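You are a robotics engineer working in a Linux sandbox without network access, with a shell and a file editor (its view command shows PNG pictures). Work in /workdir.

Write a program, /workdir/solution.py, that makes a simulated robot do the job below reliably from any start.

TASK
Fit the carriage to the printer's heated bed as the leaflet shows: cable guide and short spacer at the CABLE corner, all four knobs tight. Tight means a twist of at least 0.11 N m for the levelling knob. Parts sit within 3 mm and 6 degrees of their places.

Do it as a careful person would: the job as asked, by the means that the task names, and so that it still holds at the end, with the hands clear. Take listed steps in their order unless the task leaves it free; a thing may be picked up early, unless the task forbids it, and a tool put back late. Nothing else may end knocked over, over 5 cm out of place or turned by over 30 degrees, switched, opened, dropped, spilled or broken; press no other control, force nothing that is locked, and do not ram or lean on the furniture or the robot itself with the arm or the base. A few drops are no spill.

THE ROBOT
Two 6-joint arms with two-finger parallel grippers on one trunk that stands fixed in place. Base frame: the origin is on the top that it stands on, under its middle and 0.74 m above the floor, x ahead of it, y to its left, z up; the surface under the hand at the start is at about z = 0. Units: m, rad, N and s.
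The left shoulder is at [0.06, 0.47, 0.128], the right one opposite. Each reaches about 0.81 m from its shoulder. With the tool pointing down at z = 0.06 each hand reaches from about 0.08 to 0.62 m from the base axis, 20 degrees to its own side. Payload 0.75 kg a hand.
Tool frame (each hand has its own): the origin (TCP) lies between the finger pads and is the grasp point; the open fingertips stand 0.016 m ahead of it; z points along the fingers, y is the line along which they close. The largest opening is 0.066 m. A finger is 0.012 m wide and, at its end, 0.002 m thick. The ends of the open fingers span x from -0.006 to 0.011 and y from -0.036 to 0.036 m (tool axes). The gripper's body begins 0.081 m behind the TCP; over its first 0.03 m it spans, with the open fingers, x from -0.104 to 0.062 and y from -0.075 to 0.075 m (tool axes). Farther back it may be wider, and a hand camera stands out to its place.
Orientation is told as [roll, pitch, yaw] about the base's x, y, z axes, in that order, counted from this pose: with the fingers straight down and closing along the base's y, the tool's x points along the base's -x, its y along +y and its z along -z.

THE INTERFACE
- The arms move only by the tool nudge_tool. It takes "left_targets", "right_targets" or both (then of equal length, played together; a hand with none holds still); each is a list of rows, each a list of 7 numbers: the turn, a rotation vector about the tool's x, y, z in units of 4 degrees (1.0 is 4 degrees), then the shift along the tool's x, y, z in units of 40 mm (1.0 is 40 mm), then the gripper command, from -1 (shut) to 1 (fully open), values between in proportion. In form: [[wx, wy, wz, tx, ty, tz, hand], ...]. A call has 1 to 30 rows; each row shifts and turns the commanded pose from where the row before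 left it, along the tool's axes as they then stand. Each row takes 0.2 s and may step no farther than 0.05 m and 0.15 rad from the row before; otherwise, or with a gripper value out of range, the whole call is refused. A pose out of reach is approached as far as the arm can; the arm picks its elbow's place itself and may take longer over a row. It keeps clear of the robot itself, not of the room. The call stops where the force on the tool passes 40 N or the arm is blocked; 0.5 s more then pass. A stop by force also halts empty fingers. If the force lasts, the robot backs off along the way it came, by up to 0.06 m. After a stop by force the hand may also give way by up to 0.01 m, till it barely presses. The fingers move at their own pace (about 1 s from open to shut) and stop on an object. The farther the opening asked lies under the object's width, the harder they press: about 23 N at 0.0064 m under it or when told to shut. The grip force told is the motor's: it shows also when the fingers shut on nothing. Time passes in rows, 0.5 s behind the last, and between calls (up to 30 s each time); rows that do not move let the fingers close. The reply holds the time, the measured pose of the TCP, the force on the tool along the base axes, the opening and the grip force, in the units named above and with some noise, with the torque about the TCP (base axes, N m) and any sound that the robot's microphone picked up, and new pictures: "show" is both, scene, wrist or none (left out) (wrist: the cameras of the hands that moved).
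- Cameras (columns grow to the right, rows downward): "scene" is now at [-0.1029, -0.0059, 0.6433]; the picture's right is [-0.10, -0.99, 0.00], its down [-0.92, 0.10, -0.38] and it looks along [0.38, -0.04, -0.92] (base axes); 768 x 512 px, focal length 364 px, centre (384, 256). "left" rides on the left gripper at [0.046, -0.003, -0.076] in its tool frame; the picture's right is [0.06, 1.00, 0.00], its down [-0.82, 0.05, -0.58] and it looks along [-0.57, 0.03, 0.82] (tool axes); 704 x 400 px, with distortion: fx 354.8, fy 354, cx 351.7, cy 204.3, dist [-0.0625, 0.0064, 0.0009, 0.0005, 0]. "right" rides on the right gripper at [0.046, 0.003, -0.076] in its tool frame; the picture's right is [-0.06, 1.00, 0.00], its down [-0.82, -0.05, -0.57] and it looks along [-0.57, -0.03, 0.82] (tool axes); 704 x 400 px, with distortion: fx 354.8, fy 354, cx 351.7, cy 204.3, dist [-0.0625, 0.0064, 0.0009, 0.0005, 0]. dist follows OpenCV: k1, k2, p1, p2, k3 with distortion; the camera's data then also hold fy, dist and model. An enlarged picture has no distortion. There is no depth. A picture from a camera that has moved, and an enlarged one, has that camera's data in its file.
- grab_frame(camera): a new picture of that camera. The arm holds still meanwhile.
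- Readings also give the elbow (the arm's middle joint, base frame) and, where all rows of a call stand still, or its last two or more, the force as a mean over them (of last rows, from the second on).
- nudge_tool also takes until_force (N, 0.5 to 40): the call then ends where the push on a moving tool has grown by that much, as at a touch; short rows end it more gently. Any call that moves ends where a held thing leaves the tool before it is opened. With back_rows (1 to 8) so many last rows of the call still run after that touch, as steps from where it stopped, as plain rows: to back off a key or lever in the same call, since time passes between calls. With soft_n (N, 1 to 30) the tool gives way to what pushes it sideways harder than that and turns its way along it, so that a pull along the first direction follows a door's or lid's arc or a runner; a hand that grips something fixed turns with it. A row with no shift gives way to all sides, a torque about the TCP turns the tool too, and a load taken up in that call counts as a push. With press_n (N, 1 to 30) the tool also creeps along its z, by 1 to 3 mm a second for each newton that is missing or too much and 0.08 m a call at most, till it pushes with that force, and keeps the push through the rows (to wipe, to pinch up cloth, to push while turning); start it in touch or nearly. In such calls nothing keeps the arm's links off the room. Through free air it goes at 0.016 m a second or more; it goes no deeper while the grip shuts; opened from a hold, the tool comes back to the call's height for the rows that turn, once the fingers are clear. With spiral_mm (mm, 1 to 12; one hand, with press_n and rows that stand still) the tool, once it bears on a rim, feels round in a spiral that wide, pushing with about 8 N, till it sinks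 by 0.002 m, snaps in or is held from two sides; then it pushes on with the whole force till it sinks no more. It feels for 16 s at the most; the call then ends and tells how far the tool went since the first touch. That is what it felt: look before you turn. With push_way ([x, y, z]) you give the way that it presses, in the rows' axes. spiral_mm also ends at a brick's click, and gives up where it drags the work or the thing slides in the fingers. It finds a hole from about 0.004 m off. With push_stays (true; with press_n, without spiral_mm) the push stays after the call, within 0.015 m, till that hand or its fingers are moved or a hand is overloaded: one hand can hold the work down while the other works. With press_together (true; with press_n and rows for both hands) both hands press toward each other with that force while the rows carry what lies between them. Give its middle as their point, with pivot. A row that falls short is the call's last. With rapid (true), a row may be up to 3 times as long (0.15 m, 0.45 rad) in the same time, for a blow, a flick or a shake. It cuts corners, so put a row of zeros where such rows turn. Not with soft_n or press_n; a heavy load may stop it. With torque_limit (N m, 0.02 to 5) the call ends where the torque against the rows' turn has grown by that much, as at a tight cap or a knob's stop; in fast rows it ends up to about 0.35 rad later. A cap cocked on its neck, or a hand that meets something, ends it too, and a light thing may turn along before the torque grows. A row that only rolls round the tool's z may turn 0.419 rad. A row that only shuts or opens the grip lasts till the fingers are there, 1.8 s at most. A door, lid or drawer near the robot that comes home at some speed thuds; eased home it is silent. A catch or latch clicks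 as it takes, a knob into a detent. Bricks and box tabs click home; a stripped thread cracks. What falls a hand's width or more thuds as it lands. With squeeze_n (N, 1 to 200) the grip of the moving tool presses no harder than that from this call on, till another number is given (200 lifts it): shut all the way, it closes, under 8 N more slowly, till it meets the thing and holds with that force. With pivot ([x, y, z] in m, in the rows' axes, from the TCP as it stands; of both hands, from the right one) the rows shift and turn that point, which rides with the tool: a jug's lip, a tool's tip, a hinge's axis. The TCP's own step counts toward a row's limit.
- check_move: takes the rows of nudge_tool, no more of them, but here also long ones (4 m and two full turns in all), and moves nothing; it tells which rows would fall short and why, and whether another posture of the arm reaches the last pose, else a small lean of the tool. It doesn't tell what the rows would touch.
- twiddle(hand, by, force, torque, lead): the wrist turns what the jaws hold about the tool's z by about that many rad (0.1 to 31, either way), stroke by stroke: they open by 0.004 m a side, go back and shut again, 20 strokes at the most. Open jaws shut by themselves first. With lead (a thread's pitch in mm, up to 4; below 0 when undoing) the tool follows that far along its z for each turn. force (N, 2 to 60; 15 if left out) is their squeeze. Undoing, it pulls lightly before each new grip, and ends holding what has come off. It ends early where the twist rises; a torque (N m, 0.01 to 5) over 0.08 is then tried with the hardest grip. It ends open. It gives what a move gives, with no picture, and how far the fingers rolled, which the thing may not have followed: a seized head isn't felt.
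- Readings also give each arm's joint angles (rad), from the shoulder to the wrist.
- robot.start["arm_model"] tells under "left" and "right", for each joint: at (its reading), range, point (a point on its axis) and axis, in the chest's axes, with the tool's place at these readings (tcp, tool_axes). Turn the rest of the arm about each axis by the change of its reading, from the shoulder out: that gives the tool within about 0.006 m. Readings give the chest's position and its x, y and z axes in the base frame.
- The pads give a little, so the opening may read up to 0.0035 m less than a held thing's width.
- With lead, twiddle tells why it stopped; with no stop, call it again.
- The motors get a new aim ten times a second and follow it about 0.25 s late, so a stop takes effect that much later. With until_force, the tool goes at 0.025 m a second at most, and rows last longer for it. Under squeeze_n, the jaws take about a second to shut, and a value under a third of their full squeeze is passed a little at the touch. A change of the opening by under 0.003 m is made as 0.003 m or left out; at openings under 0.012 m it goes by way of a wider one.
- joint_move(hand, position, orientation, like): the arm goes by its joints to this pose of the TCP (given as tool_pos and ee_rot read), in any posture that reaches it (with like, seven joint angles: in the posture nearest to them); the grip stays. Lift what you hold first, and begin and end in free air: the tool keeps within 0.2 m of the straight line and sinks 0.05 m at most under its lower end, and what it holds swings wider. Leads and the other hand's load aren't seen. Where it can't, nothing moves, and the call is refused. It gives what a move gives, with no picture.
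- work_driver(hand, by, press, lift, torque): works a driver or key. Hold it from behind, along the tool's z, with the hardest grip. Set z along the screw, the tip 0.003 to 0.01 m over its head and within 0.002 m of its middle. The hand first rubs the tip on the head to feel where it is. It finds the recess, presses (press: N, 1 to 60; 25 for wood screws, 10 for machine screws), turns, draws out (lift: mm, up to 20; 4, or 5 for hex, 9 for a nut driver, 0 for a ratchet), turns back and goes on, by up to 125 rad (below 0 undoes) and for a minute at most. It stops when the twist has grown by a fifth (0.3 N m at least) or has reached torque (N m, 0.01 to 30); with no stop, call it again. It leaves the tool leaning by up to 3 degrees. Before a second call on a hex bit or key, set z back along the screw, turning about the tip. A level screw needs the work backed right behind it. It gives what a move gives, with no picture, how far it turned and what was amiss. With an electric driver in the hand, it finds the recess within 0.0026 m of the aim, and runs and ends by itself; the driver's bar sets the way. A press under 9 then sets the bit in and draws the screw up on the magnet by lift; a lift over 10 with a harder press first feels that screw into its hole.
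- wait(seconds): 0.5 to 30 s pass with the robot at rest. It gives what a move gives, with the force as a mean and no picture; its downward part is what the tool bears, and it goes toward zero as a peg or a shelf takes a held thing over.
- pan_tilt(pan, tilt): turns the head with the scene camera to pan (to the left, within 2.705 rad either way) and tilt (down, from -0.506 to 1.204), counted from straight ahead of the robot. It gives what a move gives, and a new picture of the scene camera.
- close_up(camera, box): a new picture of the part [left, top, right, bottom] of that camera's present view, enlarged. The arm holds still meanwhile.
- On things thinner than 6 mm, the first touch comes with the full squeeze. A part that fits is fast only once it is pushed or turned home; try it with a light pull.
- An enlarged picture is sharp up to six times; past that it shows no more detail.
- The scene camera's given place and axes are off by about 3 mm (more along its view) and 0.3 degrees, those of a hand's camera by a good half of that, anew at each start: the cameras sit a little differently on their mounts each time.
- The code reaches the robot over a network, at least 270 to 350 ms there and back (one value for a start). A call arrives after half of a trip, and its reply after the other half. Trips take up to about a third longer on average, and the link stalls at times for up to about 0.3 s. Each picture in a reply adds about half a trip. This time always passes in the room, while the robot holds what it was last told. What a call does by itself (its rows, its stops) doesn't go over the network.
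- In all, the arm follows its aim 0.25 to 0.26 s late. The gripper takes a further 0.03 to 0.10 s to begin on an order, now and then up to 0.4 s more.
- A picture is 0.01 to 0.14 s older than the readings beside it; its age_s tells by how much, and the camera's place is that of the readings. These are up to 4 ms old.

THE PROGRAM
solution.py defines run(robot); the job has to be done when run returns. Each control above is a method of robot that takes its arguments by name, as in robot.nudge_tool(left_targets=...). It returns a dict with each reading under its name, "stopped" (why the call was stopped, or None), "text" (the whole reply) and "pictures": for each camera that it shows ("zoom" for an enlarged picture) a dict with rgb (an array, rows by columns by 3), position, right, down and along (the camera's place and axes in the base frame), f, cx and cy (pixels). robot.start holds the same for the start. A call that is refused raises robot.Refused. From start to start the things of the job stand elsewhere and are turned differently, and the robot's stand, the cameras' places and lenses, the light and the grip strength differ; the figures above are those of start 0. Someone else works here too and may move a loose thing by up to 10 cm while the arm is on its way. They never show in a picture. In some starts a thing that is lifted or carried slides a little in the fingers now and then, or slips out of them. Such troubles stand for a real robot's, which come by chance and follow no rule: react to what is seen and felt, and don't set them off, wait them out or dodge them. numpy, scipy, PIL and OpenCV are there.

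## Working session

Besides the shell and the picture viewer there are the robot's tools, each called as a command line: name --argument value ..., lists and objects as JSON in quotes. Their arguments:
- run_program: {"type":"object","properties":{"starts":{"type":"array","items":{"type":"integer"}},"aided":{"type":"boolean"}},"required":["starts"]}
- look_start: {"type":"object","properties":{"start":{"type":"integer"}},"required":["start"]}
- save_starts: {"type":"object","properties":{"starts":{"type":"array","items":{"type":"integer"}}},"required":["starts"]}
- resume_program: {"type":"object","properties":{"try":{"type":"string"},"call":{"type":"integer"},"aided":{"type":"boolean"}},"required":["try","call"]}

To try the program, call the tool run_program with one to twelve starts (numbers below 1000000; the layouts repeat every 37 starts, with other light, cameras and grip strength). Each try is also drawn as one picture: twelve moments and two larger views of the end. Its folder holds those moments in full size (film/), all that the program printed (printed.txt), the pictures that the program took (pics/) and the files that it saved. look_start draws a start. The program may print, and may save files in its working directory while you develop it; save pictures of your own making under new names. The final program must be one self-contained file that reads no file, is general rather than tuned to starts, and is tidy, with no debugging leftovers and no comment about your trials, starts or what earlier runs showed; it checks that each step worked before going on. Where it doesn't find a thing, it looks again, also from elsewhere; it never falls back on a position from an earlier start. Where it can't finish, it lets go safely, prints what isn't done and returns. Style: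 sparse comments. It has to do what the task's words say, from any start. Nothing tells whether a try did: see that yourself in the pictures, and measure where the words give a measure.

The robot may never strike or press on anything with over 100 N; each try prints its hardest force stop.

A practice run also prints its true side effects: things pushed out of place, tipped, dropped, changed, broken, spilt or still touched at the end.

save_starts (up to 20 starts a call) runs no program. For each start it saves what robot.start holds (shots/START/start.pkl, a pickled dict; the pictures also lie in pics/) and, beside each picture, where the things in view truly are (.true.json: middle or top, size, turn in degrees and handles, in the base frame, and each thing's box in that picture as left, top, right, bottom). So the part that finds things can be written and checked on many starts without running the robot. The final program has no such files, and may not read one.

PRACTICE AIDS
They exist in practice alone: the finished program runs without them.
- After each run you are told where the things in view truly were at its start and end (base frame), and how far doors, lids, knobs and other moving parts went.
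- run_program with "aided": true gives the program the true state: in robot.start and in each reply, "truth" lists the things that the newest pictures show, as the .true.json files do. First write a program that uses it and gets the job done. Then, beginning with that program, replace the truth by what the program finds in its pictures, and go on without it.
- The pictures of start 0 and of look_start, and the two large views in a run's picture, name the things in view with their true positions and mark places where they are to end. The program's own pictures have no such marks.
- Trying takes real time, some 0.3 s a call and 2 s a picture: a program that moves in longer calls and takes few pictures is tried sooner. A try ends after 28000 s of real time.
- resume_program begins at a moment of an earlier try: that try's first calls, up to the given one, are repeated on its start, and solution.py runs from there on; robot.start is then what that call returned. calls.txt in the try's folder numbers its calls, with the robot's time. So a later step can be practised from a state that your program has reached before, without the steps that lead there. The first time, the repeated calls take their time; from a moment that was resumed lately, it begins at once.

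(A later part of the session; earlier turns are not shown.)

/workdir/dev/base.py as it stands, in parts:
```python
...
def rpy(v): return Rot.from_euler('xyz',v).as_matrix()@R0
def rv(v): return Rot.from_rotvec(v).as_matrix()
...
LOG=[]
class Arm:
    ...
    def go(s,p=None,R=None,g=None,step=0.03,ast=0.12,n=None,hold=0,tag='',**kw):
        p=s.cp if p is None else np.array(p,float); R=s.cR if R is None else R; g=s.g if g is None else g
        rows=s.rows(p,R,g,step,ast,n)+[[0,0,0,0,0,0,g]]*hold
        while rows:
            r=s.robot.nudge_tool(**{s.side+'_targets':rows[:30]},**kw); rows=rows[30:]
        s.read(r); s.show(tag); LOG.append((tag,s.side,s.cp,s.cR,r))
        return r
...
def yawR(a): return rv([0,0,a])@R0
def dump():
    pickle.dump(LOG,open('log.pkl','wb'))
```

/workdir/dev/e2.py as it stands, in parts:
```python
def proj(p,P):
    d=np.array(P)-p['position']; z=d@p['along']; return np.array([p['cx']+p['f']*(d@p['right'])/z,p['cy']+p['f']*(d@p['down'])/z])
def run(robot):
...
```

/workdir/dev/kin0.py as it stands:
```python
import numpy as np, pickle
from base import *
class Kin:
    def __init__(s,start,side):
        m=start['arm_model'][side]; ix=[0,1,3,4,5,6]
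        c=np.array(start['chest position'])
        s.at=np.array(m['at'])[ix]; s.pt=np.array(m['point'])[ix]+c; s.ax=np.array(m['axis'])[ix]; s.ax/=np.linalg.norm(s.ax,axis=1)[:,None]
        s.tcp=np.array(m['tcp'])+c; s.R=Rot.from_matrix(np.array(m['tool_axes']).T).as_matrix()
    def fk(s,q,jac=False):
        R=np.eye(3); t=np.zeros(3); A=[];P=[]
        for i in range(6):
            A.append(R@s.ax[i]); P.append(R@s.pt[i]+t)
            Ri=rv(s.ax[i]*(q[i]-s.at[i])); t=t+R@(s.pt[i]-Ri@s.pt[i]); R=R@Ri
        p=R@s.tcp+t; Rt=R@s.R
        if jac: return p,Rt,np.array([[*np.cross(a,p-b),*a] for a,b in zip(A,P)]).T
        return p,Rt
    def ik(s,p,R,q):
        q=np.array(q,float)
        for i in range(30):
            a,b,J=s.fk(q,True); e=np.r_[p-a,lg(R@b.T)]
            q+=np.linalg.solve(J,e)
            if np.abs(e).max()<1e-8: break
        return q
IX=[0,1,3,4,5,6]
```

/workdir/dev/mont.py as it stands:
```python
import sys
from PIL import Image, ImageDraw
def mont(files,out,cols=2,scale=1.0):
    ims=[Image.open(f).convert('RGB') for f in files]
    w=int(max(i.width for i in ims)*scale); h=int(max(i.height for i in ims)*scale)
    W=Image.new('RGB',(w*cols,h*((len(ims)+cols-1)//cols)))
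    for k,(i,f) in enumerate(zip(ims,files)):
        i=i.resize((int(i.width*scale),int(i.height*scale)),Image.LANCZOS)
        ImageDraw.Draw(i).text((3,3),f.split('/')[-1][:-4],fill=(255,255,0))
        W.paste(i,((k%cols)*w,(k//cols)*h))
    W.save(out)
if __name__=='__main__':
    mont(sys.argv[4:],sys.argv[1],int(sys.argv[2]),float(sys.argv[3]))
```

View /workdir/pics/a.png

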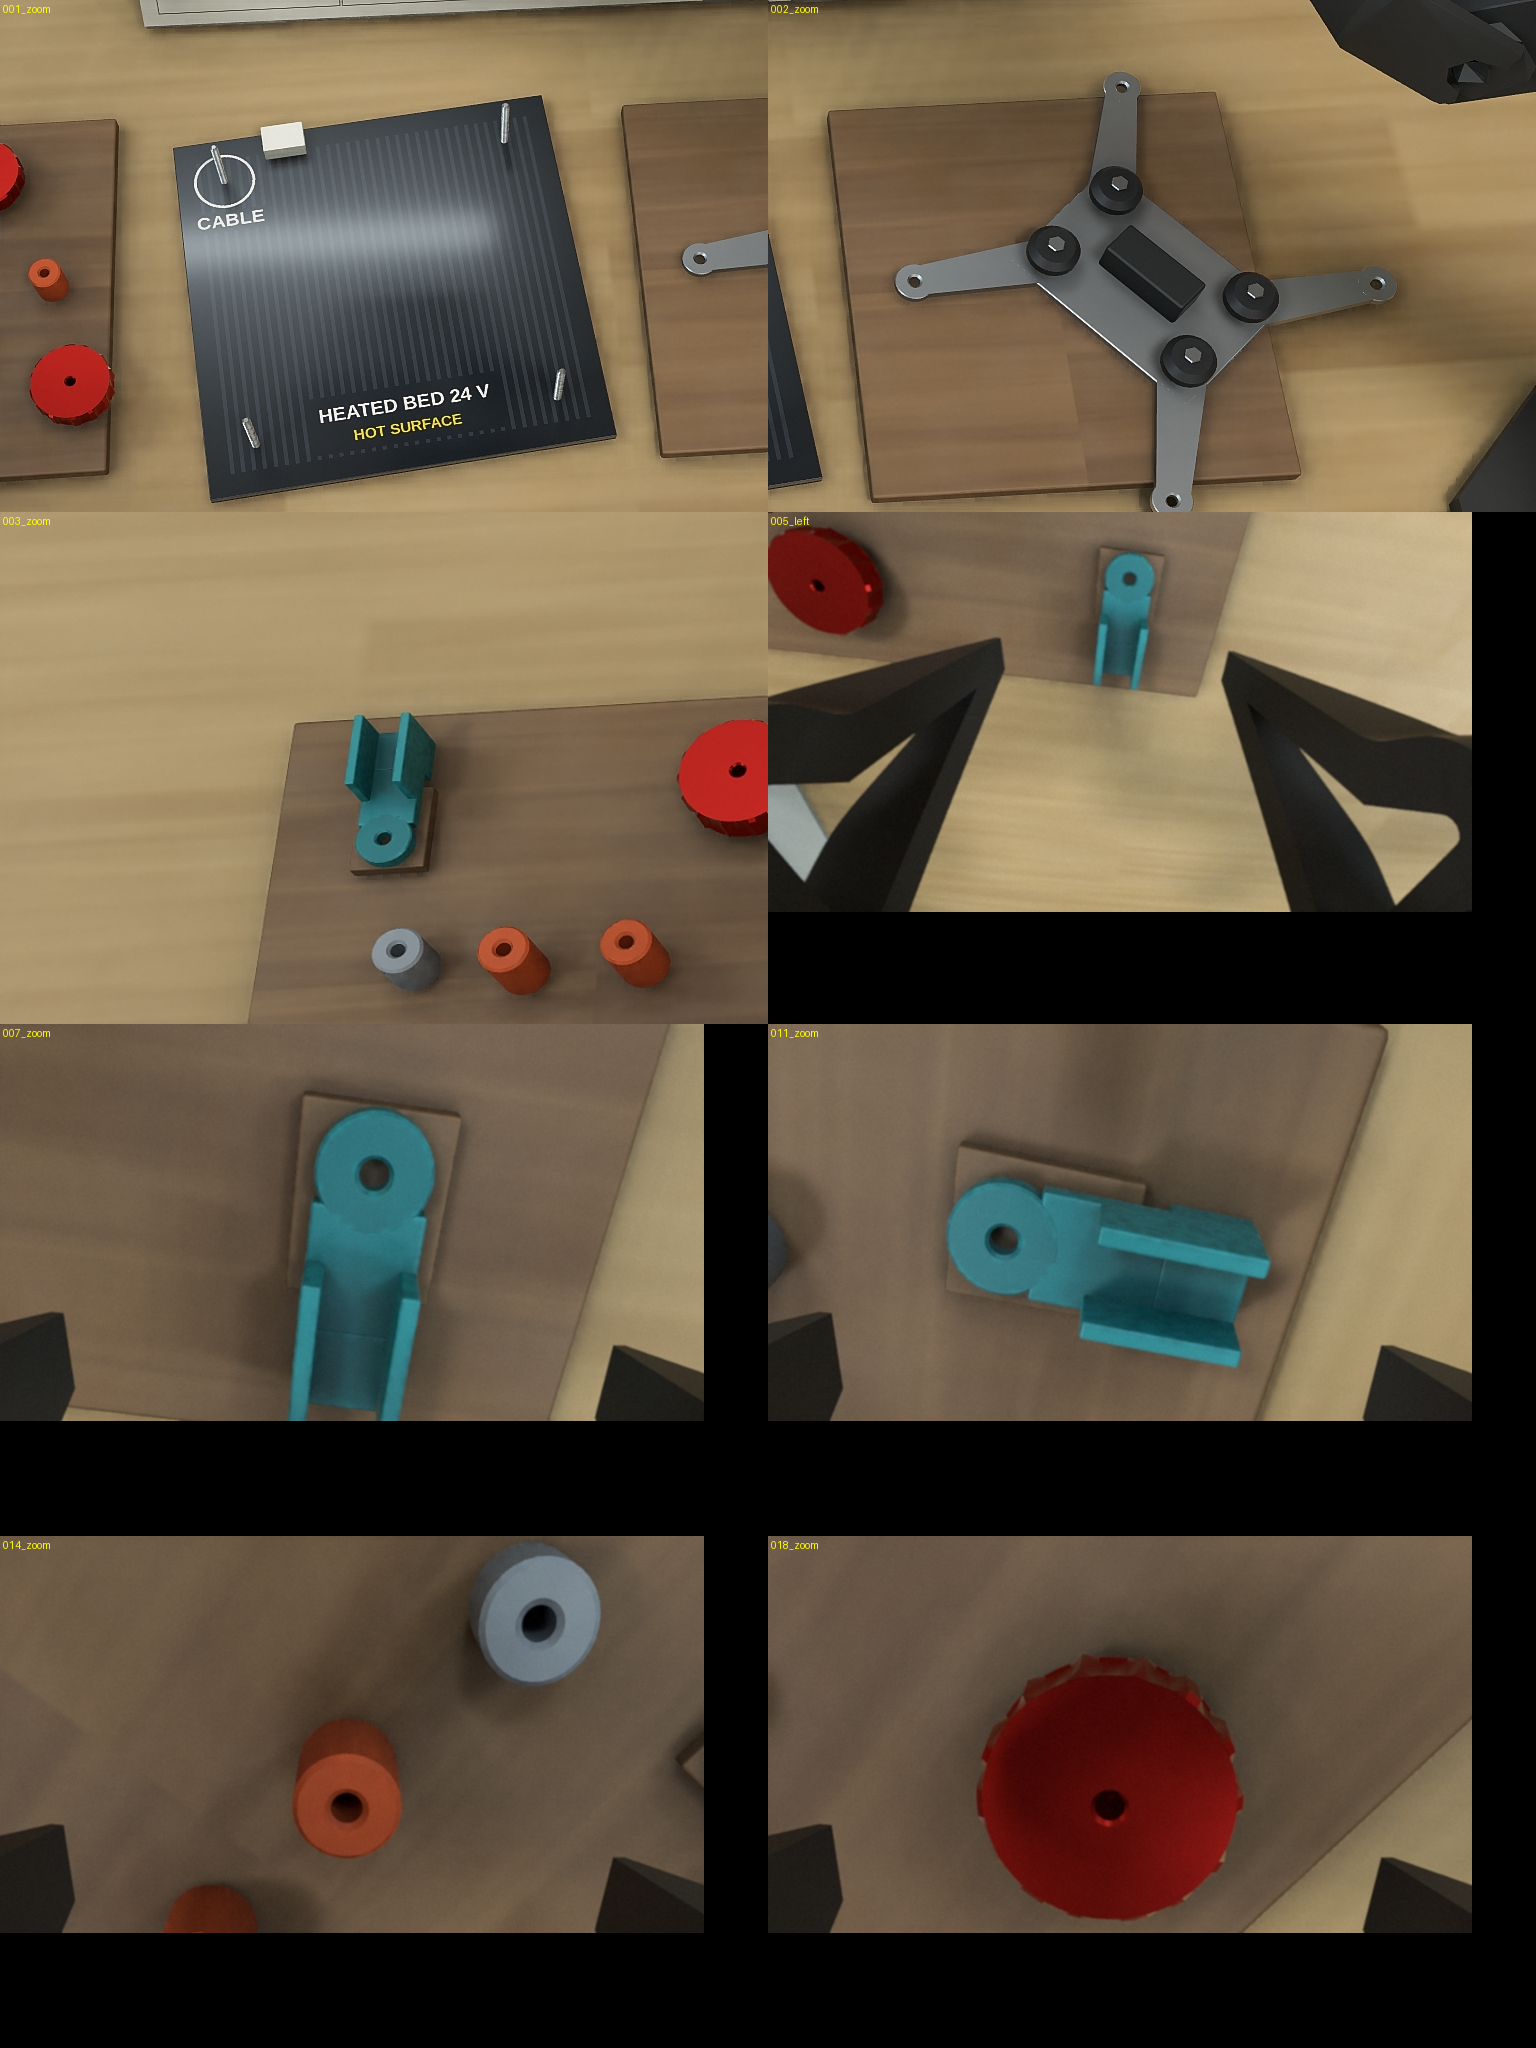

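View /workdir/pics/b.png

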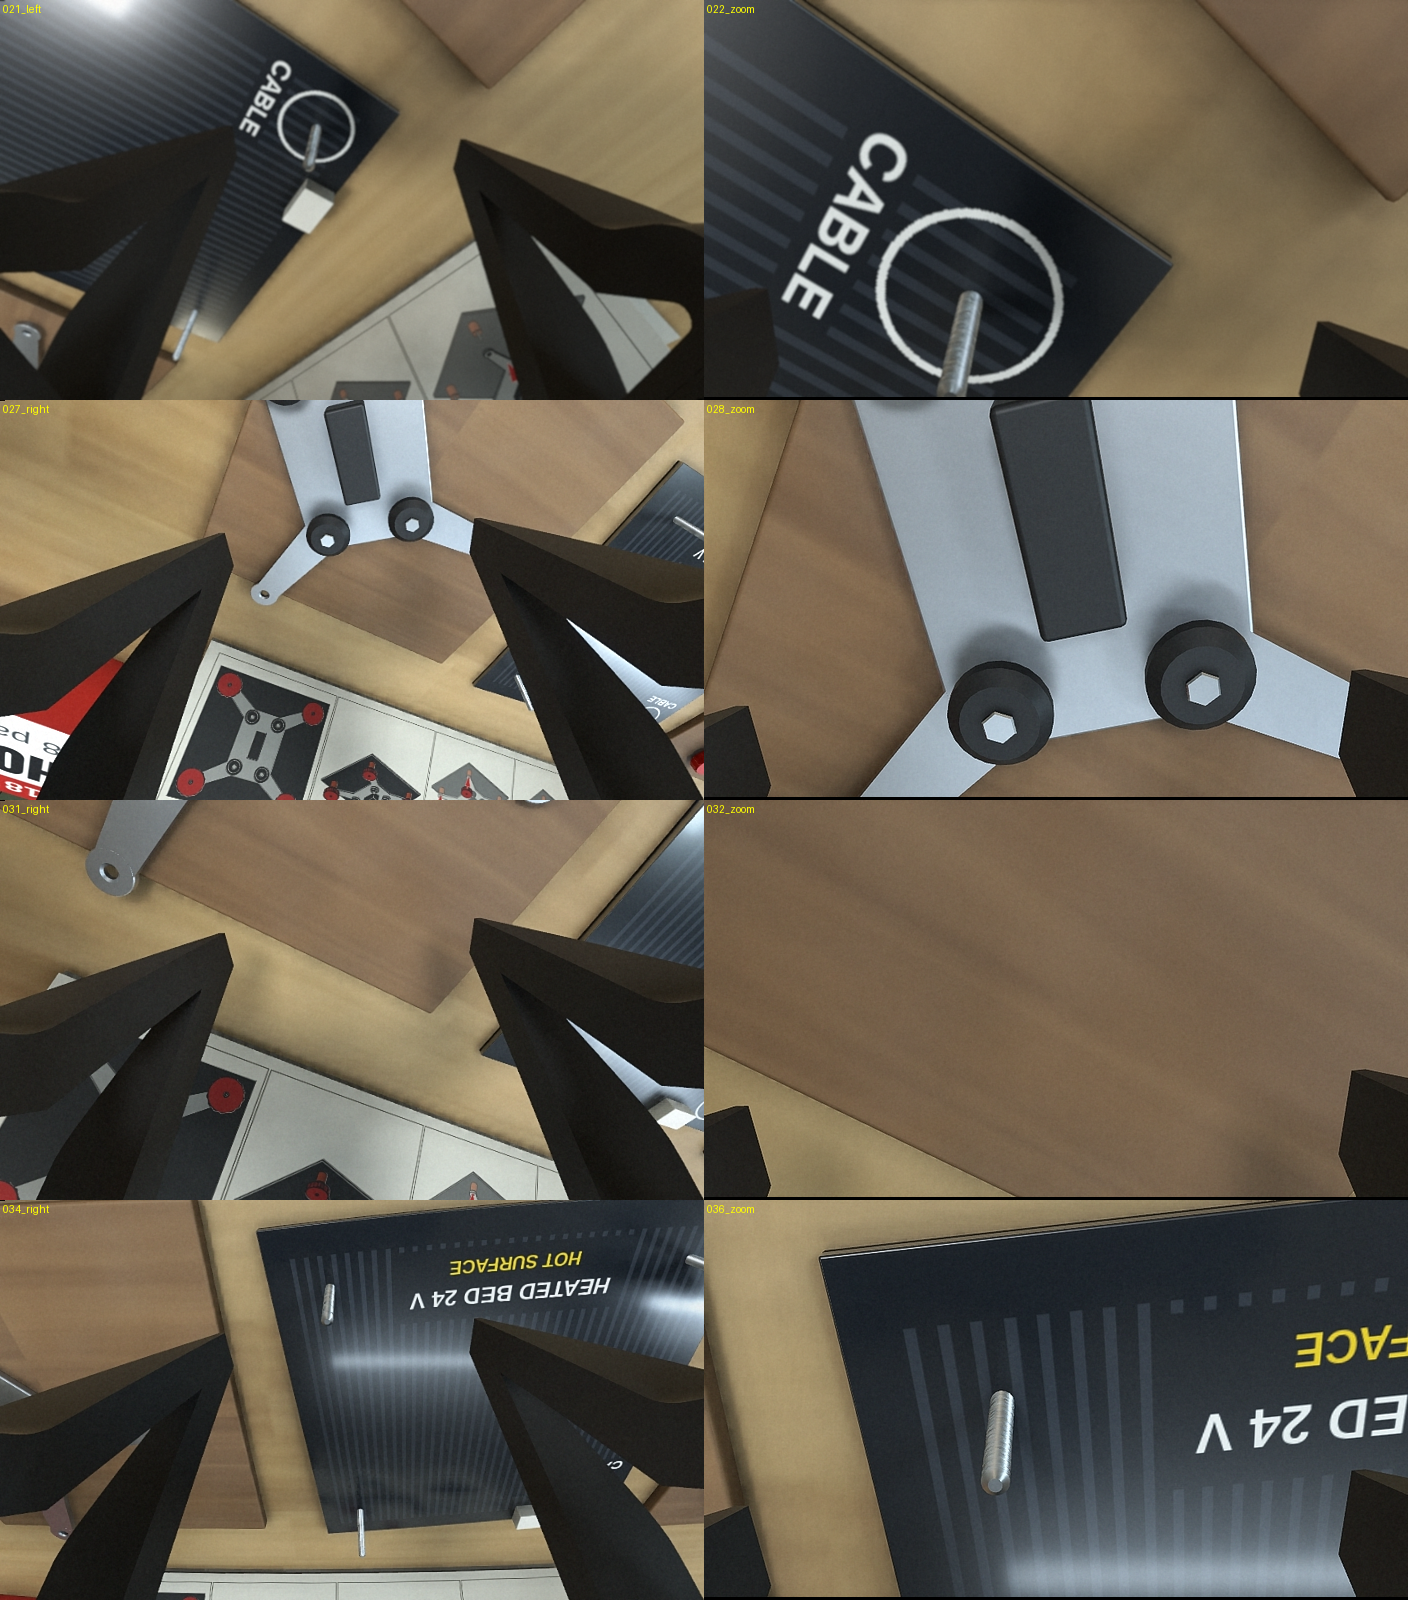

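```bash
cd /workdir/dev; cat > vis0.py <<'EOF'
import numpy as np, cv2, json, pickle
from PIL import Image
from base import *
class Cam:
    def __init__(s,p):
        s.rgb=np.asarray(p['rgb']); s.o=np.array(p['position'],float)
        s.R=Rot.from_matrix(np.array([p['right'],p['down'],p['along']]).T).as_matrix()
        s.f=np.array([p['f'],p.get('fy',p['f'])]); s.c=np.array([p['cx'],p['cy']]); s.k=np.array(p.get('dist',[0]*5),float)
    def px(s,X):
        x=X[...,:2]/X[...,2:]; r2=np.minimum((x**2).sum(-1,keepdims=True),2.5); k=s.k
        a,b=x[...,:1],x[...,1:]
        x=x*(1+k[0]*r2+k[1]*r2*r2)+np.concatenate([2*k[2]*a*b+k[3]*(r2+2*a*a),k[2]*(r2+2*b*b)+2*k[3]*a*b],-1)
        return x*s.f+s.c-0.5
    def proj(s,P): return s.px((np.asarray(P,float)-s.o)@s.R)
    def ray(s,uv):
        uv=np.asarray(uv,float); x=(uv+0.5-s.c)/s.f; X=np.concatenate([x,np.ones_like(x[...,:1])],-1)
        for i in range(8): X[...,:2]+=(uv-s.px(X))/s.f
        return X@s.R.T
    def plane(s,uv,z):
        d=s.ray(uv); return s.o+d*((z-s.o[2])/d[...,2:])
def load(f):
    p=json.load(open(f[:-4]+'.json')); p['rgb']=np.array(Image.open(f).convert('RGB')); return Cam(p)
def rect(c,org,yaw,half,res):
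    n=int(2*half/res); g=(np.arange(n)+0.5)*res-half
    X,Y=np.meshgrid(g,-g); P=np.stack([X,Y,0*X],-1)@rv([0,0,yaw]).T+org
    uv=c.proj(P).astype(np.float32)
    return cv2.remap(c.rgb,uv[...,0],uv[...,1],cv2.INTER_CUBIC)
def grid(im,half,res,step=0.01):
    im=im.copy()
    for v in np.arange(-round(half/step),round(half/step)+1)*step:
        k=int((v+half)/res); ov=im.copy()
        cv2.line(ov,(k,0),(k,im.shape[0]),(0,255,0),1); cv2.line(ov,(0,k),(im.shape[1],k),(0,255,0),1); im=cv2.addWeighted(ov,0.3,im,0.7,0)
        cv2.putText(im,str(round(v*1000)),(k+1,10),0,0.33,(255,255,0)); cv2.putText(im,str(-round(v*1000)),(0,k-1),0,0.33,(255,255,0))
    return im
EOF
python3 - <<'EOF'
from vis0 import *
c=load('../runs/004_start12/pics/001_zoom.png')
cor=np.array([[173,148],[542,95],[616,434],[210,498]],float)
P=c.plane(cor,0.004); print(P,np.linalg.norm(P-np.roll(P,1,0),axis=1),P.mean(0))
e=P[1]-P[0]+P[2]-P[3]; yaw=np.arctan2(e[1],e[0]); print(np.degrees(yaw))
a=grid(rect(c,P.mean(0),yaw,0.11,0.00025),0.11,0.00025)
c=load('../runs/004_start12/pics/002_zoom.png')
cor=np.array([[914-768,281],[1122-768,87],[1377-768,284],[1172-768,501]],float)
P=c.plane(cor,0.011); print(P,np.linalg.norm(P-np.roll(P,1,0),axis=1),P.mean(0))
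e=P[1]-P[0]+P[2]-P[3]; yaw=np.arctan2(e[1],e[0]); print(np.degrees(yaw))
b=grid(rect(c,P.mean(0),yaw,0.11,0.00025),0.11,0.00025)
Image.fromarray(np.hstack([a,b])).save('../pics/a.png')
EOF
```

```text
[[ 0.303   0.126   0.004 ]
 [ 0.3219 -0.0723  0.004 ]
 [ 0.1252 -0.0908  0.004 ]
 [ 0.1067  0.1071  0.004 ]] [0.1972 0.1992 0.1975 0.1988] [0.2142 0.0175 0.004 ]
-84.59610415054507
[[ 0.2143 -0.1424  0.011 ]
 [ 0.3111 -0.256   0.011 ]
 [ 0.1976 -0.3532  0.011 ]
 [ 0.1005 -0.2397  0.011 ]] [0.1497 0.1493 0.1494 0.1493] [ 0.2059 -0.2478  0.011 ]
-49.50982039296874
```

View /workdir/pics/a.png

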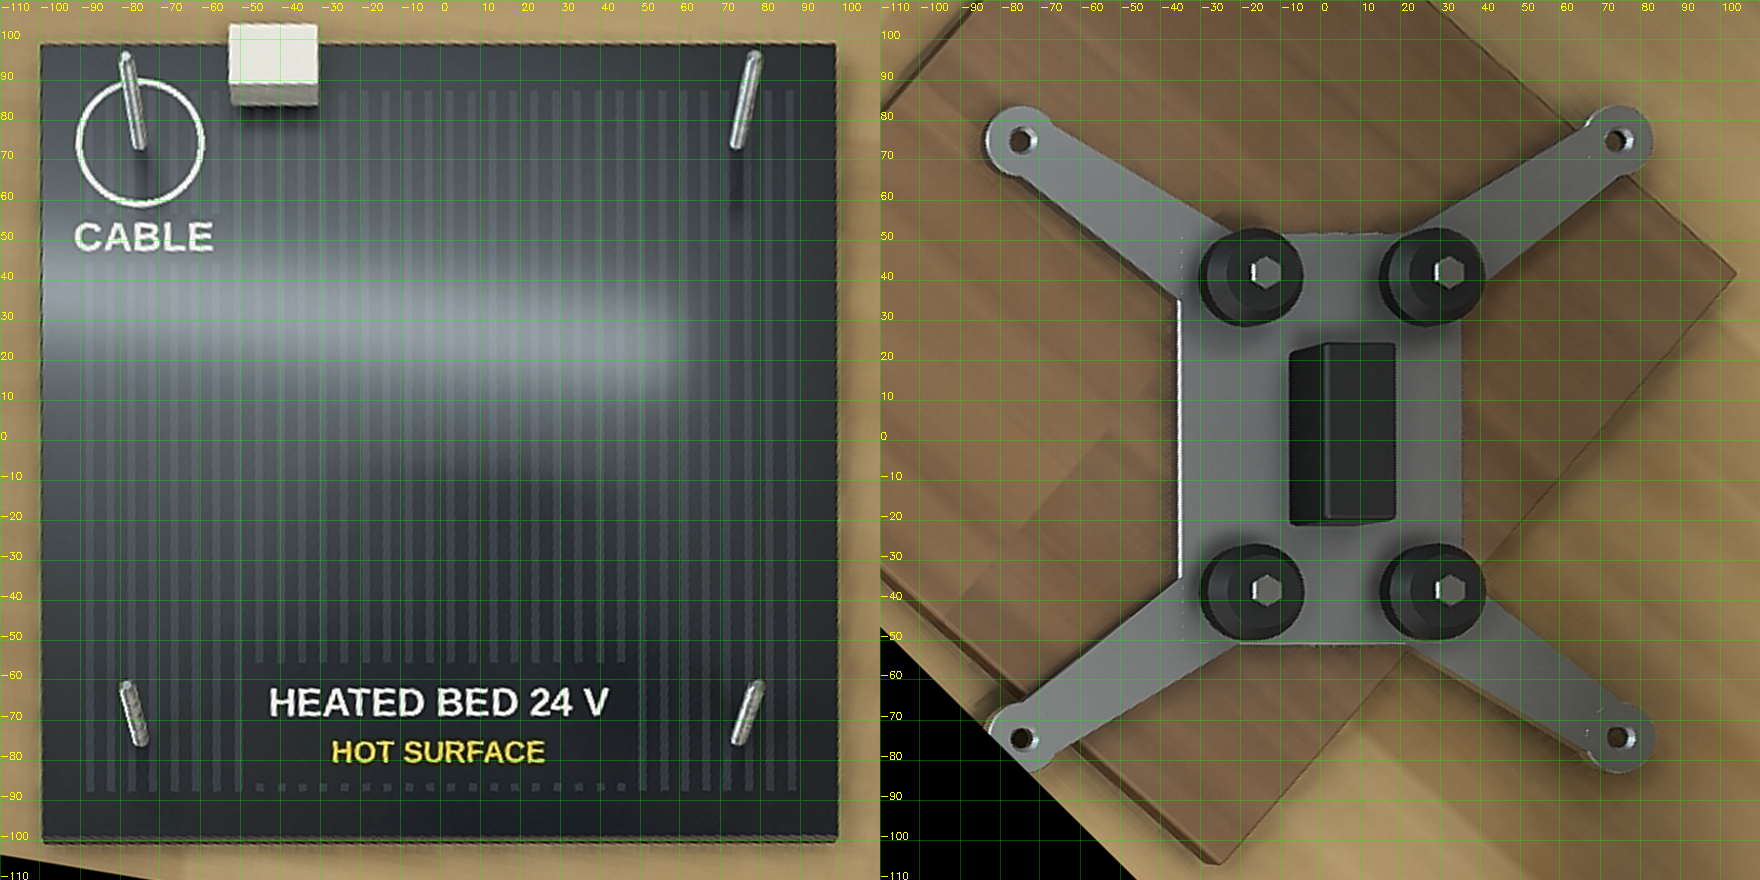

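```bash
cd /workdir; sed -n '3,$p' dev/kin0.py > /tmp/kin_body.py; cat > dev/e3.py <<'EOF'
def run(robot):
    t0=time.time(); print('t0',t0)
    T=robot.start['truth']; get=lambda n:[o for o in T if o['name']==n]
    L=Arm(robot,'left'); Rr=Arm(robot,'right'); LOG.append(('start','left',L.cp,L.cR,robot.start))
    b=get('heated bed')[0]; bed=np.array(b['centre']); bed[2]=0
    Rr.go([0.25,-0.42,0.22],yawR(0.2)); L.go([0.25,0.42,0.22],yawR(-0.2))
    r=robot.pan_tilt(pan=0.0,tilt=1.1); LOG.append(('scene',None,None,None,r))
    sc=r['pictures']['scene']
    d=bed-sc['position']; z=d@sc['along']; c=[sc['cx']+sc['f']*(d@sc['right'])/z,sc['cy']+sc['f']*(d@sc['down'])/z]
    LOG.append(('zoom',None,None,None,robot.close_up(camera='scene',box=[int(c[0]-105),int(c[1]-70),int(c[0]+105),int(c[1]+70)])))
    rng=np.random.default_rng(0)
    for A,sg in ((L,1),(Rr,-1)):
        K=Kin(robot.start,A.side)
        for (dx,dy,z,yaw) in [(-0.05,0.075,0.12,-0.8),(-0.05,0.075,0.075,-0.8),(-0.05,0.075,0.11,-0.8),(-0.075,0.075,0.08,0),(0.0,0.075,0.13,-1.57),(0.06,0.075,0.08,-1.57),(0.04,0.03,0.12,-2.8),(0.06,0.0,0.08,-3.1),(-0.03,0.0,0.12,-1.2),(-0.03,0.0,0.12,0.3),(-0.03,0.08,0.12,1.2),(-0.07,0.11,0.14,-0.8)]:
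            A.go(bed+[dx,sg*dy,z],yawR(sg*yaw),show='wrist',tag='bed',hold=1)
        if sg>0:
            sb=np.array(get('spacer board')[0]['centre']); sb[2]=0
            for (dx,dy,z,yaw) in [(0.0,0.0,0.16,-0.8),(0.08,0.08,0.12,-0.3),(-0.08,0.0,0.12,-1.0),(0.06,-0.06,0.12,-1.5)]:
                A.go(sb+[dx,dy,z],yawR(yaw),show='wrist',tag='board',hold=1)
        A.go(bed+[-0.05,sg*0.075,0.13],yawR(-sg*0.8)); A.go(bed+[-0.05,sg*0.075,0.09],tag='pre')
        if sg>0:
            qc=K.ik(A.cp,A.cR,A.q[IX])
            for j,st,n in ((0,2,9),(1,3,6),(2,3,8),(3,5,8),(4,3,7)):
                for s in (1,-1):
                    for i in range(n):
                        qc[j]+=s*st*1e-3; A.go(*K.fk(qc),tag=f'j{j}')
        A.go([0.25,sg*0.42,0.22],yawR(-sg*0.2))
    print('total',time.time()-t0,time.time())
    dump()
EOF
cat dev/base.py /tmp/kin_body.py dev/e3.py | sed "s/s.read(r); s.show(tag);/s.read(r);/" > solution.py
```

```text
(no output)
```

run_program --starts '[0,12,8,17,19,3]' --aided true

```text
start 0: the program ran to its end; ended at 182 s after 114 calls; force stops 0; side effects: none; picture: runs/005_start0/film.png
truly, at the start (base frame, m): heated bed middle [0.213, 0.011, 0.019], turned -85.0 degrees; cable guide middle [0.324, 0.37, 0.015], turned 154.0 degrees; short spacer middle [0.227, 0.368, 0.015], turned 112.0 degrees; long spacer middle [0.234, 0.304, 0.017], turned -79.0 degrees; long spacer middle [0.243, 0.215, 0.017], turned -1.0 degrees; long spacer middle [0.22, 0.185, 0.017], turned -92.0 degrees; bed carriage middle [0.225, -0.272, 0.018], turned 85.0 degrees; levelling knob middle [0.161, 0.343, 0.015], turned -92.0 degrees; levelling knob middle [0.118, 0.269, 0.013], turned 28.0 degrees; levelling knob middle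 [0.167, 0.17, 0.015], turned 112.0 degrees; levelling knob middle [0.301, 0.21, 0.015], turned 15.0 degrees; model kit box middle [0.52, -0.43, 0.035], turned -96.0 degrees; spacer board middle [0.223, 0.266, 0.006], turned -92.0 degrees; carriage board middle [0.235, -0.231, 0.004], turned -87.0 degrees; leaflet middle [0.485, -0.055, 0.133], turned -99.0 degrees
truly, at the end (base frame, m): heated bed middle [0.213, 0.011, 0.019], turned -85.0 degrees; cable guide middle [0.324, 0.37, 0.015], turned 154.0 degrees; short spacer middle [0.227, 0.368, 0.015], turned 112.0 degrees; long spacer middle [0.234, 0.304, 0.017], turned -79.0 degrees; long spacer middle [0.243, 0.215, 0.017], turned -1.0 degrees; long spacer middle [0.22, 0.185, 0.017], turned -92.0 degrees; bed carriage middle [0.225, -0.272, 0.018], turned 85.0 degrees; levelling knob middle [0.161, 0.343, 0.015], turned -92.0 degrees; levelling knob middle [0.118, 0.269, 0.013], turned 28.0 degrees; levelling knob middle [0.167, 0.17, 0.015], turned 112.0 degrees; levelling knob middle [0.301, 0.21, 0.015], turned 15.0 degrees; spacer board middle [0.223, 0.266, 0.006], turned -92.0 degrees; carriage board middle [0.235, -0.231, 0.004], turned -87.0 degrees; model kit box middle [0.52, -0.43, 0.035], turned -96.0 degrees
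t0 1798209570.7766728
total 205.8450894355774 1798209776.6217632

start 12: the program ran to its end; ended at 191 s after 114 calls; force stops 0; side effects: none; picture: runs/005_start12/film.png
truly, at the start (base frame, m): heated bed middle [0.222, 0.016, 0.019], turned -84.0 degrees; cable guide middle [0.294, 0.335, 0.018], turned -90.0 degrees; short spacer middle [0.234, 0.323, 0.015], turned -97.0 degrees; long spacer middle [0.23, 0.288, 0.017], turned -90.0 degrees; long spacer middle [0.23, 0.25, 0.017], turned -118.0 degrees; long spacer middle [0.23, 0.184, 0.017], turned -90.0 degrees; bed carriage middle [0.215, -0.251, 0.018], turned -49.0 degrees; levelling knob middle [-0.007, 0.223, 0.007], turned 115.0 degrees; levelling knob middle [0.1, 0.271, 0.007], turned 77.0 degrees; levelling knob middle [0.172, 0.17, 0.015], turned 54.0 degrees; levelling knob middle [0.292, 0.22, 0.015], turned -90.0 degrees; leaflet middle [0.484, -0.07, 0.133], turned -91.0 degrees; carriage board middle [0.219, -0.21, 0.004], turned -91.0 degrees; spacer board middle [0.23, 0.265, 0.006], turned -90.0 degrees
truly, at the end (base frame, m): heated bed middle [0.222, 0.016, 0.019], turned -84.0 degrees; cable guide middle [0.294, 0.335, 0.018], turned -90.0 degrees; short spacer middle [0.234, 0.323, 0.015], turned -97.0 degrees; long spacer middle [0.23, 0.288, 0.017], turned -90.0 degrees; long spacer middle [0.23, 0.25, 0.017], turned -118.0 degrees; long spacer middle [0.23, 0.184, 0.017], turned -90.0 degrees; bed carriage middle [0.215, -0.251, 0.018], turned -49.0 degrees; levelling knob middle [-0.007, 0.223, 0.007], turned 115.0 degrees; levelling knob middle [0.1, 0.271, 0.007], turned 77.0 degrees; levelling knob middle [0.172, 0.17, 0.015],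 turned 54.0 degrees; levelling knob middle [0.292, 0.22, 0.015], turned -90.0 degrees; spacer board middle [0.23, 0.265, 0.006], turned -90.0 degrees; carriage board middle [0.219, -0.21, 0.004], turned -91.0 degrees; model kit box middle [0.52, -0.43, 0.035], turned -96.0 degrees; leaflet middle [0.484, -0.07, 0.133], turned -91.0 degrees
t0 1798209571.3280332
total 223.93321537971497 1798209795.2612495

start 8: the program ran to its end; ended at 192 s after 114 calls; force stops 0; side effects: none; picture: runs/005_start8/film.png
truly, at the start (base frame, m): heated bed middle [0.231, 0.005, 0.019], turned -93.0 degrees; cable guide middle [0.303, 0.352, 0.018], turned -154.0 degrees; short spacer middle [0.23, 0.34, 0.015], turned -90.0 degrees; long spacer middle [0.276, 0.279, 0.017], turned 129.0 degrees; long spacer middle [0.211, 0.228, 0.017], turned -145.0 degrees; long spacer middle [0.253, 0.142, 0.009], turned -71.0 degrees; bed carriage middle [0.194, -0.277, 0.018], turned -20.0 degrees; levelling knob middle [0.165, 0.34, 0.015], turned -90.0 degrees; levelling knob middle [0.122, 0.277, 0.012], turned 26.0 degrees; levelling knob middle [0.165, 0.19, 0.015], turned -90.0 degrees; levelling knob middle [0.292, 0.22, 0.015], turned -90.0 degrees; leaflet middle [0.495, -0.032, 0.133], turned -85.0 degrees; spacer board middle [0.23, 0.265, 0.006], turned -90.0 degrees; carriage board middle [0.229, -0.254, 0.004], turned -107.0 degrees
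truly, at the end (base frame, m): heated bed middle [0.231, 0.005, 0.019], turned -93.0 degrees; cable guide middle [0.303, 0.352, 0.018], turned -154.0 degrees; short spacer middle [0.23, 0.34, 0.015], turned -90.0 degrees; long spacer middle [0.276, 0.279, 0.017], turned 129.0 degrees; long spacer middle [0.211, 0.228, 0.017], turned -145.0 degrees; long spacer middle [0.253, 0.142, 0.009], turned -71.0 degrees; bed carriage middle [0.194, -0.277, 0.018], turned -20.0 degrees; levelling knob middle [0.165, 0.34, 0.015], turned -90.0 degrees; levelling knob middle [0.122, 0.277, 0.012], turned 26.0 degrees; levelling knob middle [0.165, 0.19, 0.015], turned -90.0 degrees; levelling knob middle [0.292, 0.22, 0.015], turned -90.0 degrees; spacer board middle [0.23, 0.265, 0.006], turned -90.0 degrees; carriage board middle [0.229, -0.254, 0.004], turned -107.0 degrees; model kit box middle [0.52, -0.43, 0.035], turned -96.0 degrees
t0 1798209575.1335852
total 225.48370027542114 1798209800.6172862

start 17: the program ran to its end; ended at 179 s after 114 calls; force stops 0; side effects: none; picture: runs/005_start17/film.png
truly, at the start (base frame, m): heated bed middle [0.22, -0.023, 0.019], turned -85.0 degrees; cable guide middle [0.303, 0.267, 0.018], turned 127.0 degrees; short spacer middle [0.269, 0.318, 0.015], turned -57.0 degrees; long spacer middle [0.23, 0.238, 0.017], turned -90.0 degrees; long spacer middle [0.236, 0.194, 0.017], turned 110.0 degrees; long spacer middle [0.205, 0.113, 0.017], turned -87.0 degrees; bed carriage middle [0.194, -0.294, 0.018], turned 135.0 degrees; levelling knob middle [0.165, 0.29, 0.015], turned -90.0 degrees; levelling knob middle [0.036, 0.211, 0.007], turned 11.0 degrees; levelling knob middle [0.021,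 0.13, 0.007], turned -86.0 degrees; levelling knob middle [0.292, 0.17, 0.015], turned -90.0 degrees; leaflet middle [0.512, -0.109, 0.133], turned -91.0 degrees; spacer board middle [0.23, 0.215, 0.006], turned -90.0 degrees; carriage board middle [0.224, -0.269, 0.004], turned -82.0 degrees
truly, at the end (base frame, m): heated bed middle [0.22, -0.023, 0.019], turned -85.0 degrees; cable guide middle [0.303, 0.267, 0.018], turned 127.0 degrees; short spacer middle [0.269, 0.318, 0.015], turned -57.0 degrees; long spacer middle [0.23, 0.238, 0.017], turned -90.0 degrees; long spacer middle [0.236, 0.194, 0.017], turned 110.0 degrees; long spacer middle [0.205, 0.113, 0.017], turned -87.0 degrees; bed carriage middle [0.194, -0.294, 0.018], turned 135.0 degrees; levelling knob middle [0.165, 0.29, 0.015], turned -90.0 degrees; levelling knob middle [0.036, 0.211, 0.007], turned 11.0 degrees; levelling knob middle [0.021, 0.13, 0.007], turned -86.0 degrees; levelling knob middle [0.292, 0.17, 0.015], turned -90.0 degrees; carriage board middle [0.224, -0.269, 0.004], turned -82.0 degrees; spacer board middle [0.23, 0.215, 0.006], turned -90.0 degrees; model kit box middle [0.52, -0.48, 0.035], turned -96.0 degrees; leaflet middle [0.512, -0.109, 0.133], turned -91.0 degrees
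t0 1798209570.9296424
total 206.22911262512207 1798209777.1587558

start 19: the program ran to its end; ended at 188 s after 114 calls; force stops 0; side effects: none; picture: runs/005_start19/film.png
truly, at the start (base frame, m): heated bed middle [0.218, 0.005, 0.019], turned -1.0 degrees; cable guide middle [0.259, 0.377, 0.014], turned -151.0 degrees; short spacer middle [0.222, 0.335, 0.015], turned -86.0 degrees; long spacer middle [0.226, 0.283, 0.017], turned -86.0 degrees; long spacer middle [0.229, 0.231, 0.017], turned -86.0 degrees; long spacer middle [0.233, 0.179, 0.017], turned -86.0 degrees; bed carriage middle [0.236, -0.267, 0.018], turned 133.0 degrees; levelling knob middle [0.071, 0.232, 0.007], turned -139.0 degrees; levelling knob middle [0.175, 0.254, 0.015], turned -78.0 degrees; levelling knob middle [0.179, 0.163, 0.015], turned 12.0 degrees; levelling knob middle [0.292, 0.219, 0.015], turned -86.0 degrees; model kit box middle [0.52, -0.43, 0.035], turned -96.0 degrees; carriage board middle [0.218, -0.265, 0.004], turned -62.0 degrees; spacer board middle [0.227, 0.26, 0.006], turned -86.0 degrees; leaflet middle [0.491, 0.124, 0.133], turned -87.0 degrees
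truly, at the end (base frame, m): heated bed middle [0.218, 0.005, 0.019], turned -1.0 degrees; cable guide middle [0.259, 0.377, 0.014], turned -151.0 degrees; short spacer middle [0.222, 0.335, 0.015], turned -86.0 degrees; long spacer middle [0.226, 0.283, 0.017], turned -86.0 degrees; long spacer middle [0.229, 0.231, 0.017], turned -86.0 degrees; long spacer middle [0.233, 0.179, 0.017], turned -86.0 degrees; bed carriage middle [0.236, -0.267, 0.018], turned 133.0 degrees; levelling knob middle [0.071, 0.232, 0.007], turned -139.0 degrees; levelling knob middle [0.175, 0.254, 0.015], turned -78.0 degrees; levelling knob middle [0.179, 0.163, 0.015], turned 12.0 degrees; levelling knob middle [0.292, 0.219, 0.015], turned -86.0 degrees; carriage board middle [0.218, -0.265, 0.004], turned -62.0 degrees; spacer board middle [0.227, 0.26, 0.006], turned -86.0 degrees; model kit box middle [0.52, -0.43, 0.035], turned -96.0 degrees; leaflet middle [0.491, 0.124, 0.133], turned -87.0 degrees
t0 1798209605.9707482
total 206.70417261123657 1798209812.6749218

start 3: the program ran to its end; ended at 185 s after 114 calls; force stops 0; side effects: none; picture: runs/005_start3/film.png
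truly, at the start (base frame, m): heated bed middle [0.243, 0.022, 0.019], turned -93.0 degrees; cable guide middle [0.299, 0.342, 0.018], turned -95.0 degrees; short spacer middle [0.236, 0.353, 0.015], turned -95.0 degrees; long spacer middle [0.21, 0.309, 0.017], turned 105.0 degrees; long spacer middle [0.241, 0.243, 0.017], turned -50.0 degrees; long spacer middle [0.255, 0.168, 0.017], turned -28.0 degrees; bed carriage middle [0.225, -0.296, 0.018], turned 120.0 degrees; levelling knob middle [-0.021, 0.223, 0.007], turned 43.0 degrees; levelling knob middle [0.076, 0.229, 0.007], turned 101.0 degrees; levelling knob middle [0.173, 0.205, 0.015], turned -71.0 degrees; levelling knob middle [0.288, 0.209, 0.015], turned -95.0 degrees; leaflet middle [0.483, -0.061, 0.133], turned -91.0 degrees; spacer board middle [0.23, 0.278, 0.006], turned -95.0 degrees; carriage board middle [0.212, -0.266, 0.004], turned -86.0 degrees
truly, at the end (base frame, m): heated bed middle [0.243, 0.022, 0.019], turned -93.0 degrees; cable guide middle [0.299, 0.342, 0.018], turned -95.0 degrees; short spacer middle [0.236, 0.353, 0.015], turned -95.0 degrees; long spacer middle [0.21, 0.309, 0.017], turned 105.0 degrees; long spacer middle [0.241, 0.243, 0.017], turned -50.0 degrees; long spacer middle [0.255, 0.168, 0.017], turned -28.0 degrees; bed carriage middle [0.225, -0.296, 0.018], turned 120.0 degrees; levelling knob middle [-0.021, 0.223, 0.007], turned 43.0 degrees; levelling knob middle [0.076, 0.229, 0.007], turned 101.0 degrees; levelling knob middle [0.173, 0.205, 0.015], turned -71.0 degrees; levelling knob middle [0.288, 0.209, 0.015], turned -95.0 degrees; spacer board middle [0.23, 0.278, 0.006], turned -95.0 degrees; carriage board middle [0.212, -0.266, 0.004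], turned -86.0 degrees; model kit box middle [0.52, -0.43, 0.035], turned -96.0 degrees; leaflet middle [0.483, -0.061, 0.133], turned -91.0 degrees
t0 1798209603.9538176
total 210.8432319164276 1798209814.7970507
```

```bash
cd /workdir; for d in runs/005*; do echo $d; grep -E "^(t0|total)" $d/printed.txt; done
```

```text
runs/005_start0
t0 1798209570.7766728
total 205.8450894355774 1798209776.6217632
runs/005_start12
t0 1798209571.3280332
total 223.93321537971497 1798209795.2612495
runs/005_start17
t0 1798209570.9296424
total 206.22911262512207 1798209777.1587558
runs/005_start19
t0 1798209605.9707482
total 206.70417261123657 1798209812.6749218
runs/005_start3
t0 1798209603.9538176
total 210.8432319164276 1798209814.7970507
runs/005_start8
t0 1798209575.1335852
total 225.48370027542114 1798209800.6172862
```

```bash
cd /workdir/dev; python3 - <<'EOF'
from kin0 import *
for s in (0,12,8,17,19,3):
    L=pickle.load(open(f'../runs/005_start{s}/log.pkl','rb'))
    K=Kin(L[0][4],'left')
    rows={}
    for tag,side,cp,cR,r in L:
        if tag=='pre' or tag[:1]=='j':
            q=K.ik(np.array(r['left_tool_pos']),rpy(r['left_ee_rot']),np.array(r['left_joint angles'])[IX]); qc=K.ik(cp,cR,q); q=np.array(r['left_joint angles'])[IX]
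            if tag=='pre': q0=q; qc0=qc; print(s,'pre',np.round((qc-q)*1e3,1)); continue
            j=int(tag[1]); rows.setdefault(j,[]).append((round((qc[j]-q0[j])*1e3),round((q[j]-q0[j])*1e3)))
    for j,v in rows.items(): print('  j',j,' '.join(f'{a}:{b}' for a,b in v))
    for side in ('left','right'):
        K=Kin(L[0][4],side); E=[]
        for tag,sd,cp,cR,r in L:
            if sd==side and tag in('bed','board'):
                q=np.array(r[side+'_joint angles'])[IX]; E.append((K.ik(cp,cR,q)-q)*1e3)
        E=np.array(E); print('  ',side,'min',E.min(0).round(),'max',E.max(0).round())
EOF
cd ../runs/005_start8/pics; python3 /workdir/dev/mont.py /workdir/pics/a.png 4 0.55 $(ls *_left.png *_right.png| grep -v ^000)
```

```text
0 pre [ -3.4   7.1   5.1  14.5 -13.8  -5.3]
0 pre [13682.4 -4304.  -2615.7 37703.1  6916.8 27249.6]
  j 0 -1:0 1:0 3:0 5:4 7:4 9:6 11:9 13:11 15:13 13:13 11:13 9:13 7:11 5:9 3:7 1:6 -1:2 -3:0
  j 1 10:10 13:10 16:15 19:17 22:17 25:22 22:22 19:24 16:24 13:24 10:24 7:24
  j 2 8:3 11:7 14:14 17:15 20:15 23:20 26:27 29:27 26:27 23:27 20:24 17:22 14:19 11:14 8:10 5:8
  j 3 20:4 25:4 30:4 35:16 40:19 45:24 50:28 55:33 50:37 45:33 40:23 35:21 30:19 25:7 20:7 15:0
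  j 4 -11:-9 -8:-7 -5:-5 -2:-5 1:-2 4:0 7:11 4:9 1:9 -2:9 -5:7 -8:7 -11:0 -14:-5
   left min [-14. -40.  -9.   7. -11. -17.] max [-0. 12. 14. 18.  1.  2.]
   right min [ -7. -45. -16.  12. -12. -14.] max [ 3.  7. 12. 16.  5.  4.]
12 pre [  2.5   4.    9.   10.3 -10.8   4.5]
12 pre [-11464.3  -5028.5   5120.9  -9422.1   9494.8 -26169.2]
  j 0 4:2 6:4 8:5 10:7 12:11 14:12 16:14 18:16 20:19 18:19 16:19 14:19 12:16 10:14 8:12 6:9 4:7 2:4
  j 1 7:5 10:5 13:9 16:11 19:16 22:16 19:16 16:16 13:18 10:18 7:18 4:18
  j 2 12:12 15:12 18:17 21:17 24:19 27:19 30:24 33:31 30:31 27:31 24:31 21:29 18:24 15:24 12:22 9:15
  j 3 15:-2 20:5 25:10 30:15 35:20 40:26 45:29 50:31 45:31 40:33 35:29 30:19 25:19 20:8 15:8 10:3
  j 4 -8:-7 -5:-7 -2:-5 1:-5 4:2 7:5 10:5 7:5 4:5 1:5 -2:3 -5:3 -8:3 -11:-7
   left min [ -6. -41. -12.   3.  -8. -11.] max [ 3. 12.  7. 14.  5.  7.]
   right min [ -2. -26. -15.   1.  -5. -10.] max [ 3. 20.  6.  8.  6.  7.]
8 pre [  7.7   3.7   9.8  10.5 -10.2   5.6]
8 pre [ 1092.   1317.5 -1272.7     2.7   -47.7  2091. ]
  j 0 10:2 12:3 14:9 16:14 18:16 20:17 22:17 24:21 26:23 24:23 22:23 20:23 18:19 16:17 14:16 12:16 10:14 8:12
  j 1 7:7 10:11 13:14 16:16 19:16 22:25 19:25 16:25 13:25 10:25 7:25 4:25
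  j 2 13:7 16:11 19:16 22:18 25:18 28:25 31:33 34:33 31:33 28:33 25:30 22:28 19:28 16:19 13:16 10:16
  j 3 15:-7 20:1 25:5 30:12 35:19 40:19 45:27 50:31 45:34 40:26 35:24 30:13 25:13 20:13 15:3 10:3
  j 4 -7:-8 -4:-7 -1:-5 2:-3 5:-1 8:7 11:9 8:9 5:11 2:9 -1:9 -4:2 -7:0 -10:-1
   left min [ -6. -43. -15.   9.  -9. -13.] max [ 5.  5. 13. 17. 11.  6.]
   right min [ -3. -19. -20.  -3.  -8. -11.] max [ 5. 24.  6.  4. 13.  4.]
17 pre [ -4.3   1.4  13.   14.4 -12.1  -4.2]
17 pre [ 10544.3 -19932.8  42339.    3139.3 -18459.1  20963.8]
  j 0 -2:0 0:0 2:3 4:5 6:7 8:7 10:8 12:10 14:12 12:12 10:12 8:12 6:8 4:8 2:5 0:1 -2:-2 -4:-2
  j 1 4:6 7:6 10:11 13:13 16:14 19:16 16:16 13:16 10:16 7:16 4:16 1:16
  j 2 16:12 19:14 22:15 25:17 28:24 31:26 34:28 37:31 34:31 31:31 28:31 25:29 22:29 19:24 16:19 13:17
  j 3 19:5 24:11 29:11 34:16 39:21 44:26 49:31 54:35 49:37 44:35 39:26 34:24 29:24 24:16 19:14 14:4
  j 4 -9:-11 -6:-11 -3:-11 0:3 3:3 6:3 9:3 6:3 3:3 0:5 -3:0 -6:0 -9:0 -12:-4
   left min [ -8. -49. -14.   7.  -7. -12.] max [ 3.  5. 15. 14.  7.  6.]
   right min [ -6. -28. -16.   2. -11. -13.] max [ 3. 23. 11.  6.  5.  5.]
19 pre [ 3.6  2.2  2.2 14.5 -6.1  3.7]
19 pre [ 23109.6  -1265.2   5026.6 -81677.5 -16329.8 -82700.8]
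  j 0 6:2 8:5 10:9 12:10 14:12 16:14 18:15 20:19 22:19 20:19 18:19 16:17 14:17 12:14 10:12 8:9 6:7 4:7
  j 1 5:5 8:7 11:10 14:10 17:16 20:16 17:17 14:17 11:17 8:17 5:17 2:17
  j 2 5:5 8:12 11:12 14:14 17:19 20:19 23:22 26:24 23:24 20:24 17:22 14:22 11:21 8:15 5:14 2:7
  j 3 19:-2 24:4 29:9 34:14 39:19 44:24 49:30 54:33 49:33 44:31 39:30 34:19 29:17 24:7 19:7 14:4
  j 4 -3:-5 0:-5 3:-4 6:-4 9:7 12:9 15:9 12:9 9:9 6:7 3:7 0:5 -3:3 -6:2
   left min [-12. -43. -25.   7.  -5. -18.] max [ 4. 11.  8. 17. 11.  9.]
   right min [ -8. -43. -22.  14. -18. -17.] max [ 1.  5. 12. 19.  9.  6.]
3 pre [  1.3   8.2  11.3   7.3 -13.3  -0.8]
3 pre [  79604.7   36388.7  -13713.  -100533.3   27586.6   61759.7]
  j 0 3:0 5:2 7:2 9:5 11:5 13:5 15:9 17:10 19:10 17:12 15:12 13:12 11:9 9:9 7:9 5:9 3:5 1:3
  j 1 11:9 14:9 17:11 20:14 23:20 26:20 23:20 20:21 17:21 14:21 11:21 8:21
  j 2 14:10 17:12 20:12 23:17 26:19 29:22 32:26 35:29 32:31 29:31 26:29 23:27 20:24 17:22 14:17 11:10
  j 3 12:0 17:7 22:7 27:14 32:21 37:23 42:30 47:37 42:37 37:31 32:30 27:21 22:21 17:12 12:12 7:2
  j 4 -10:-10 -7:-10 -4:0 -1:0 2:0 5:2 8:9 5:9 2:6 -1:6 -4:6 -7:4 -10:2 -13:-3
   left min [ -6. -37. -19.   0. -10. -12.] max [ 6.  8. 11. 10.  9.  7.]
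   right min [ -5. -24. -26.  -3.   0. -10.] max [ 2. 25.  2.  5. 13.  8.]
```

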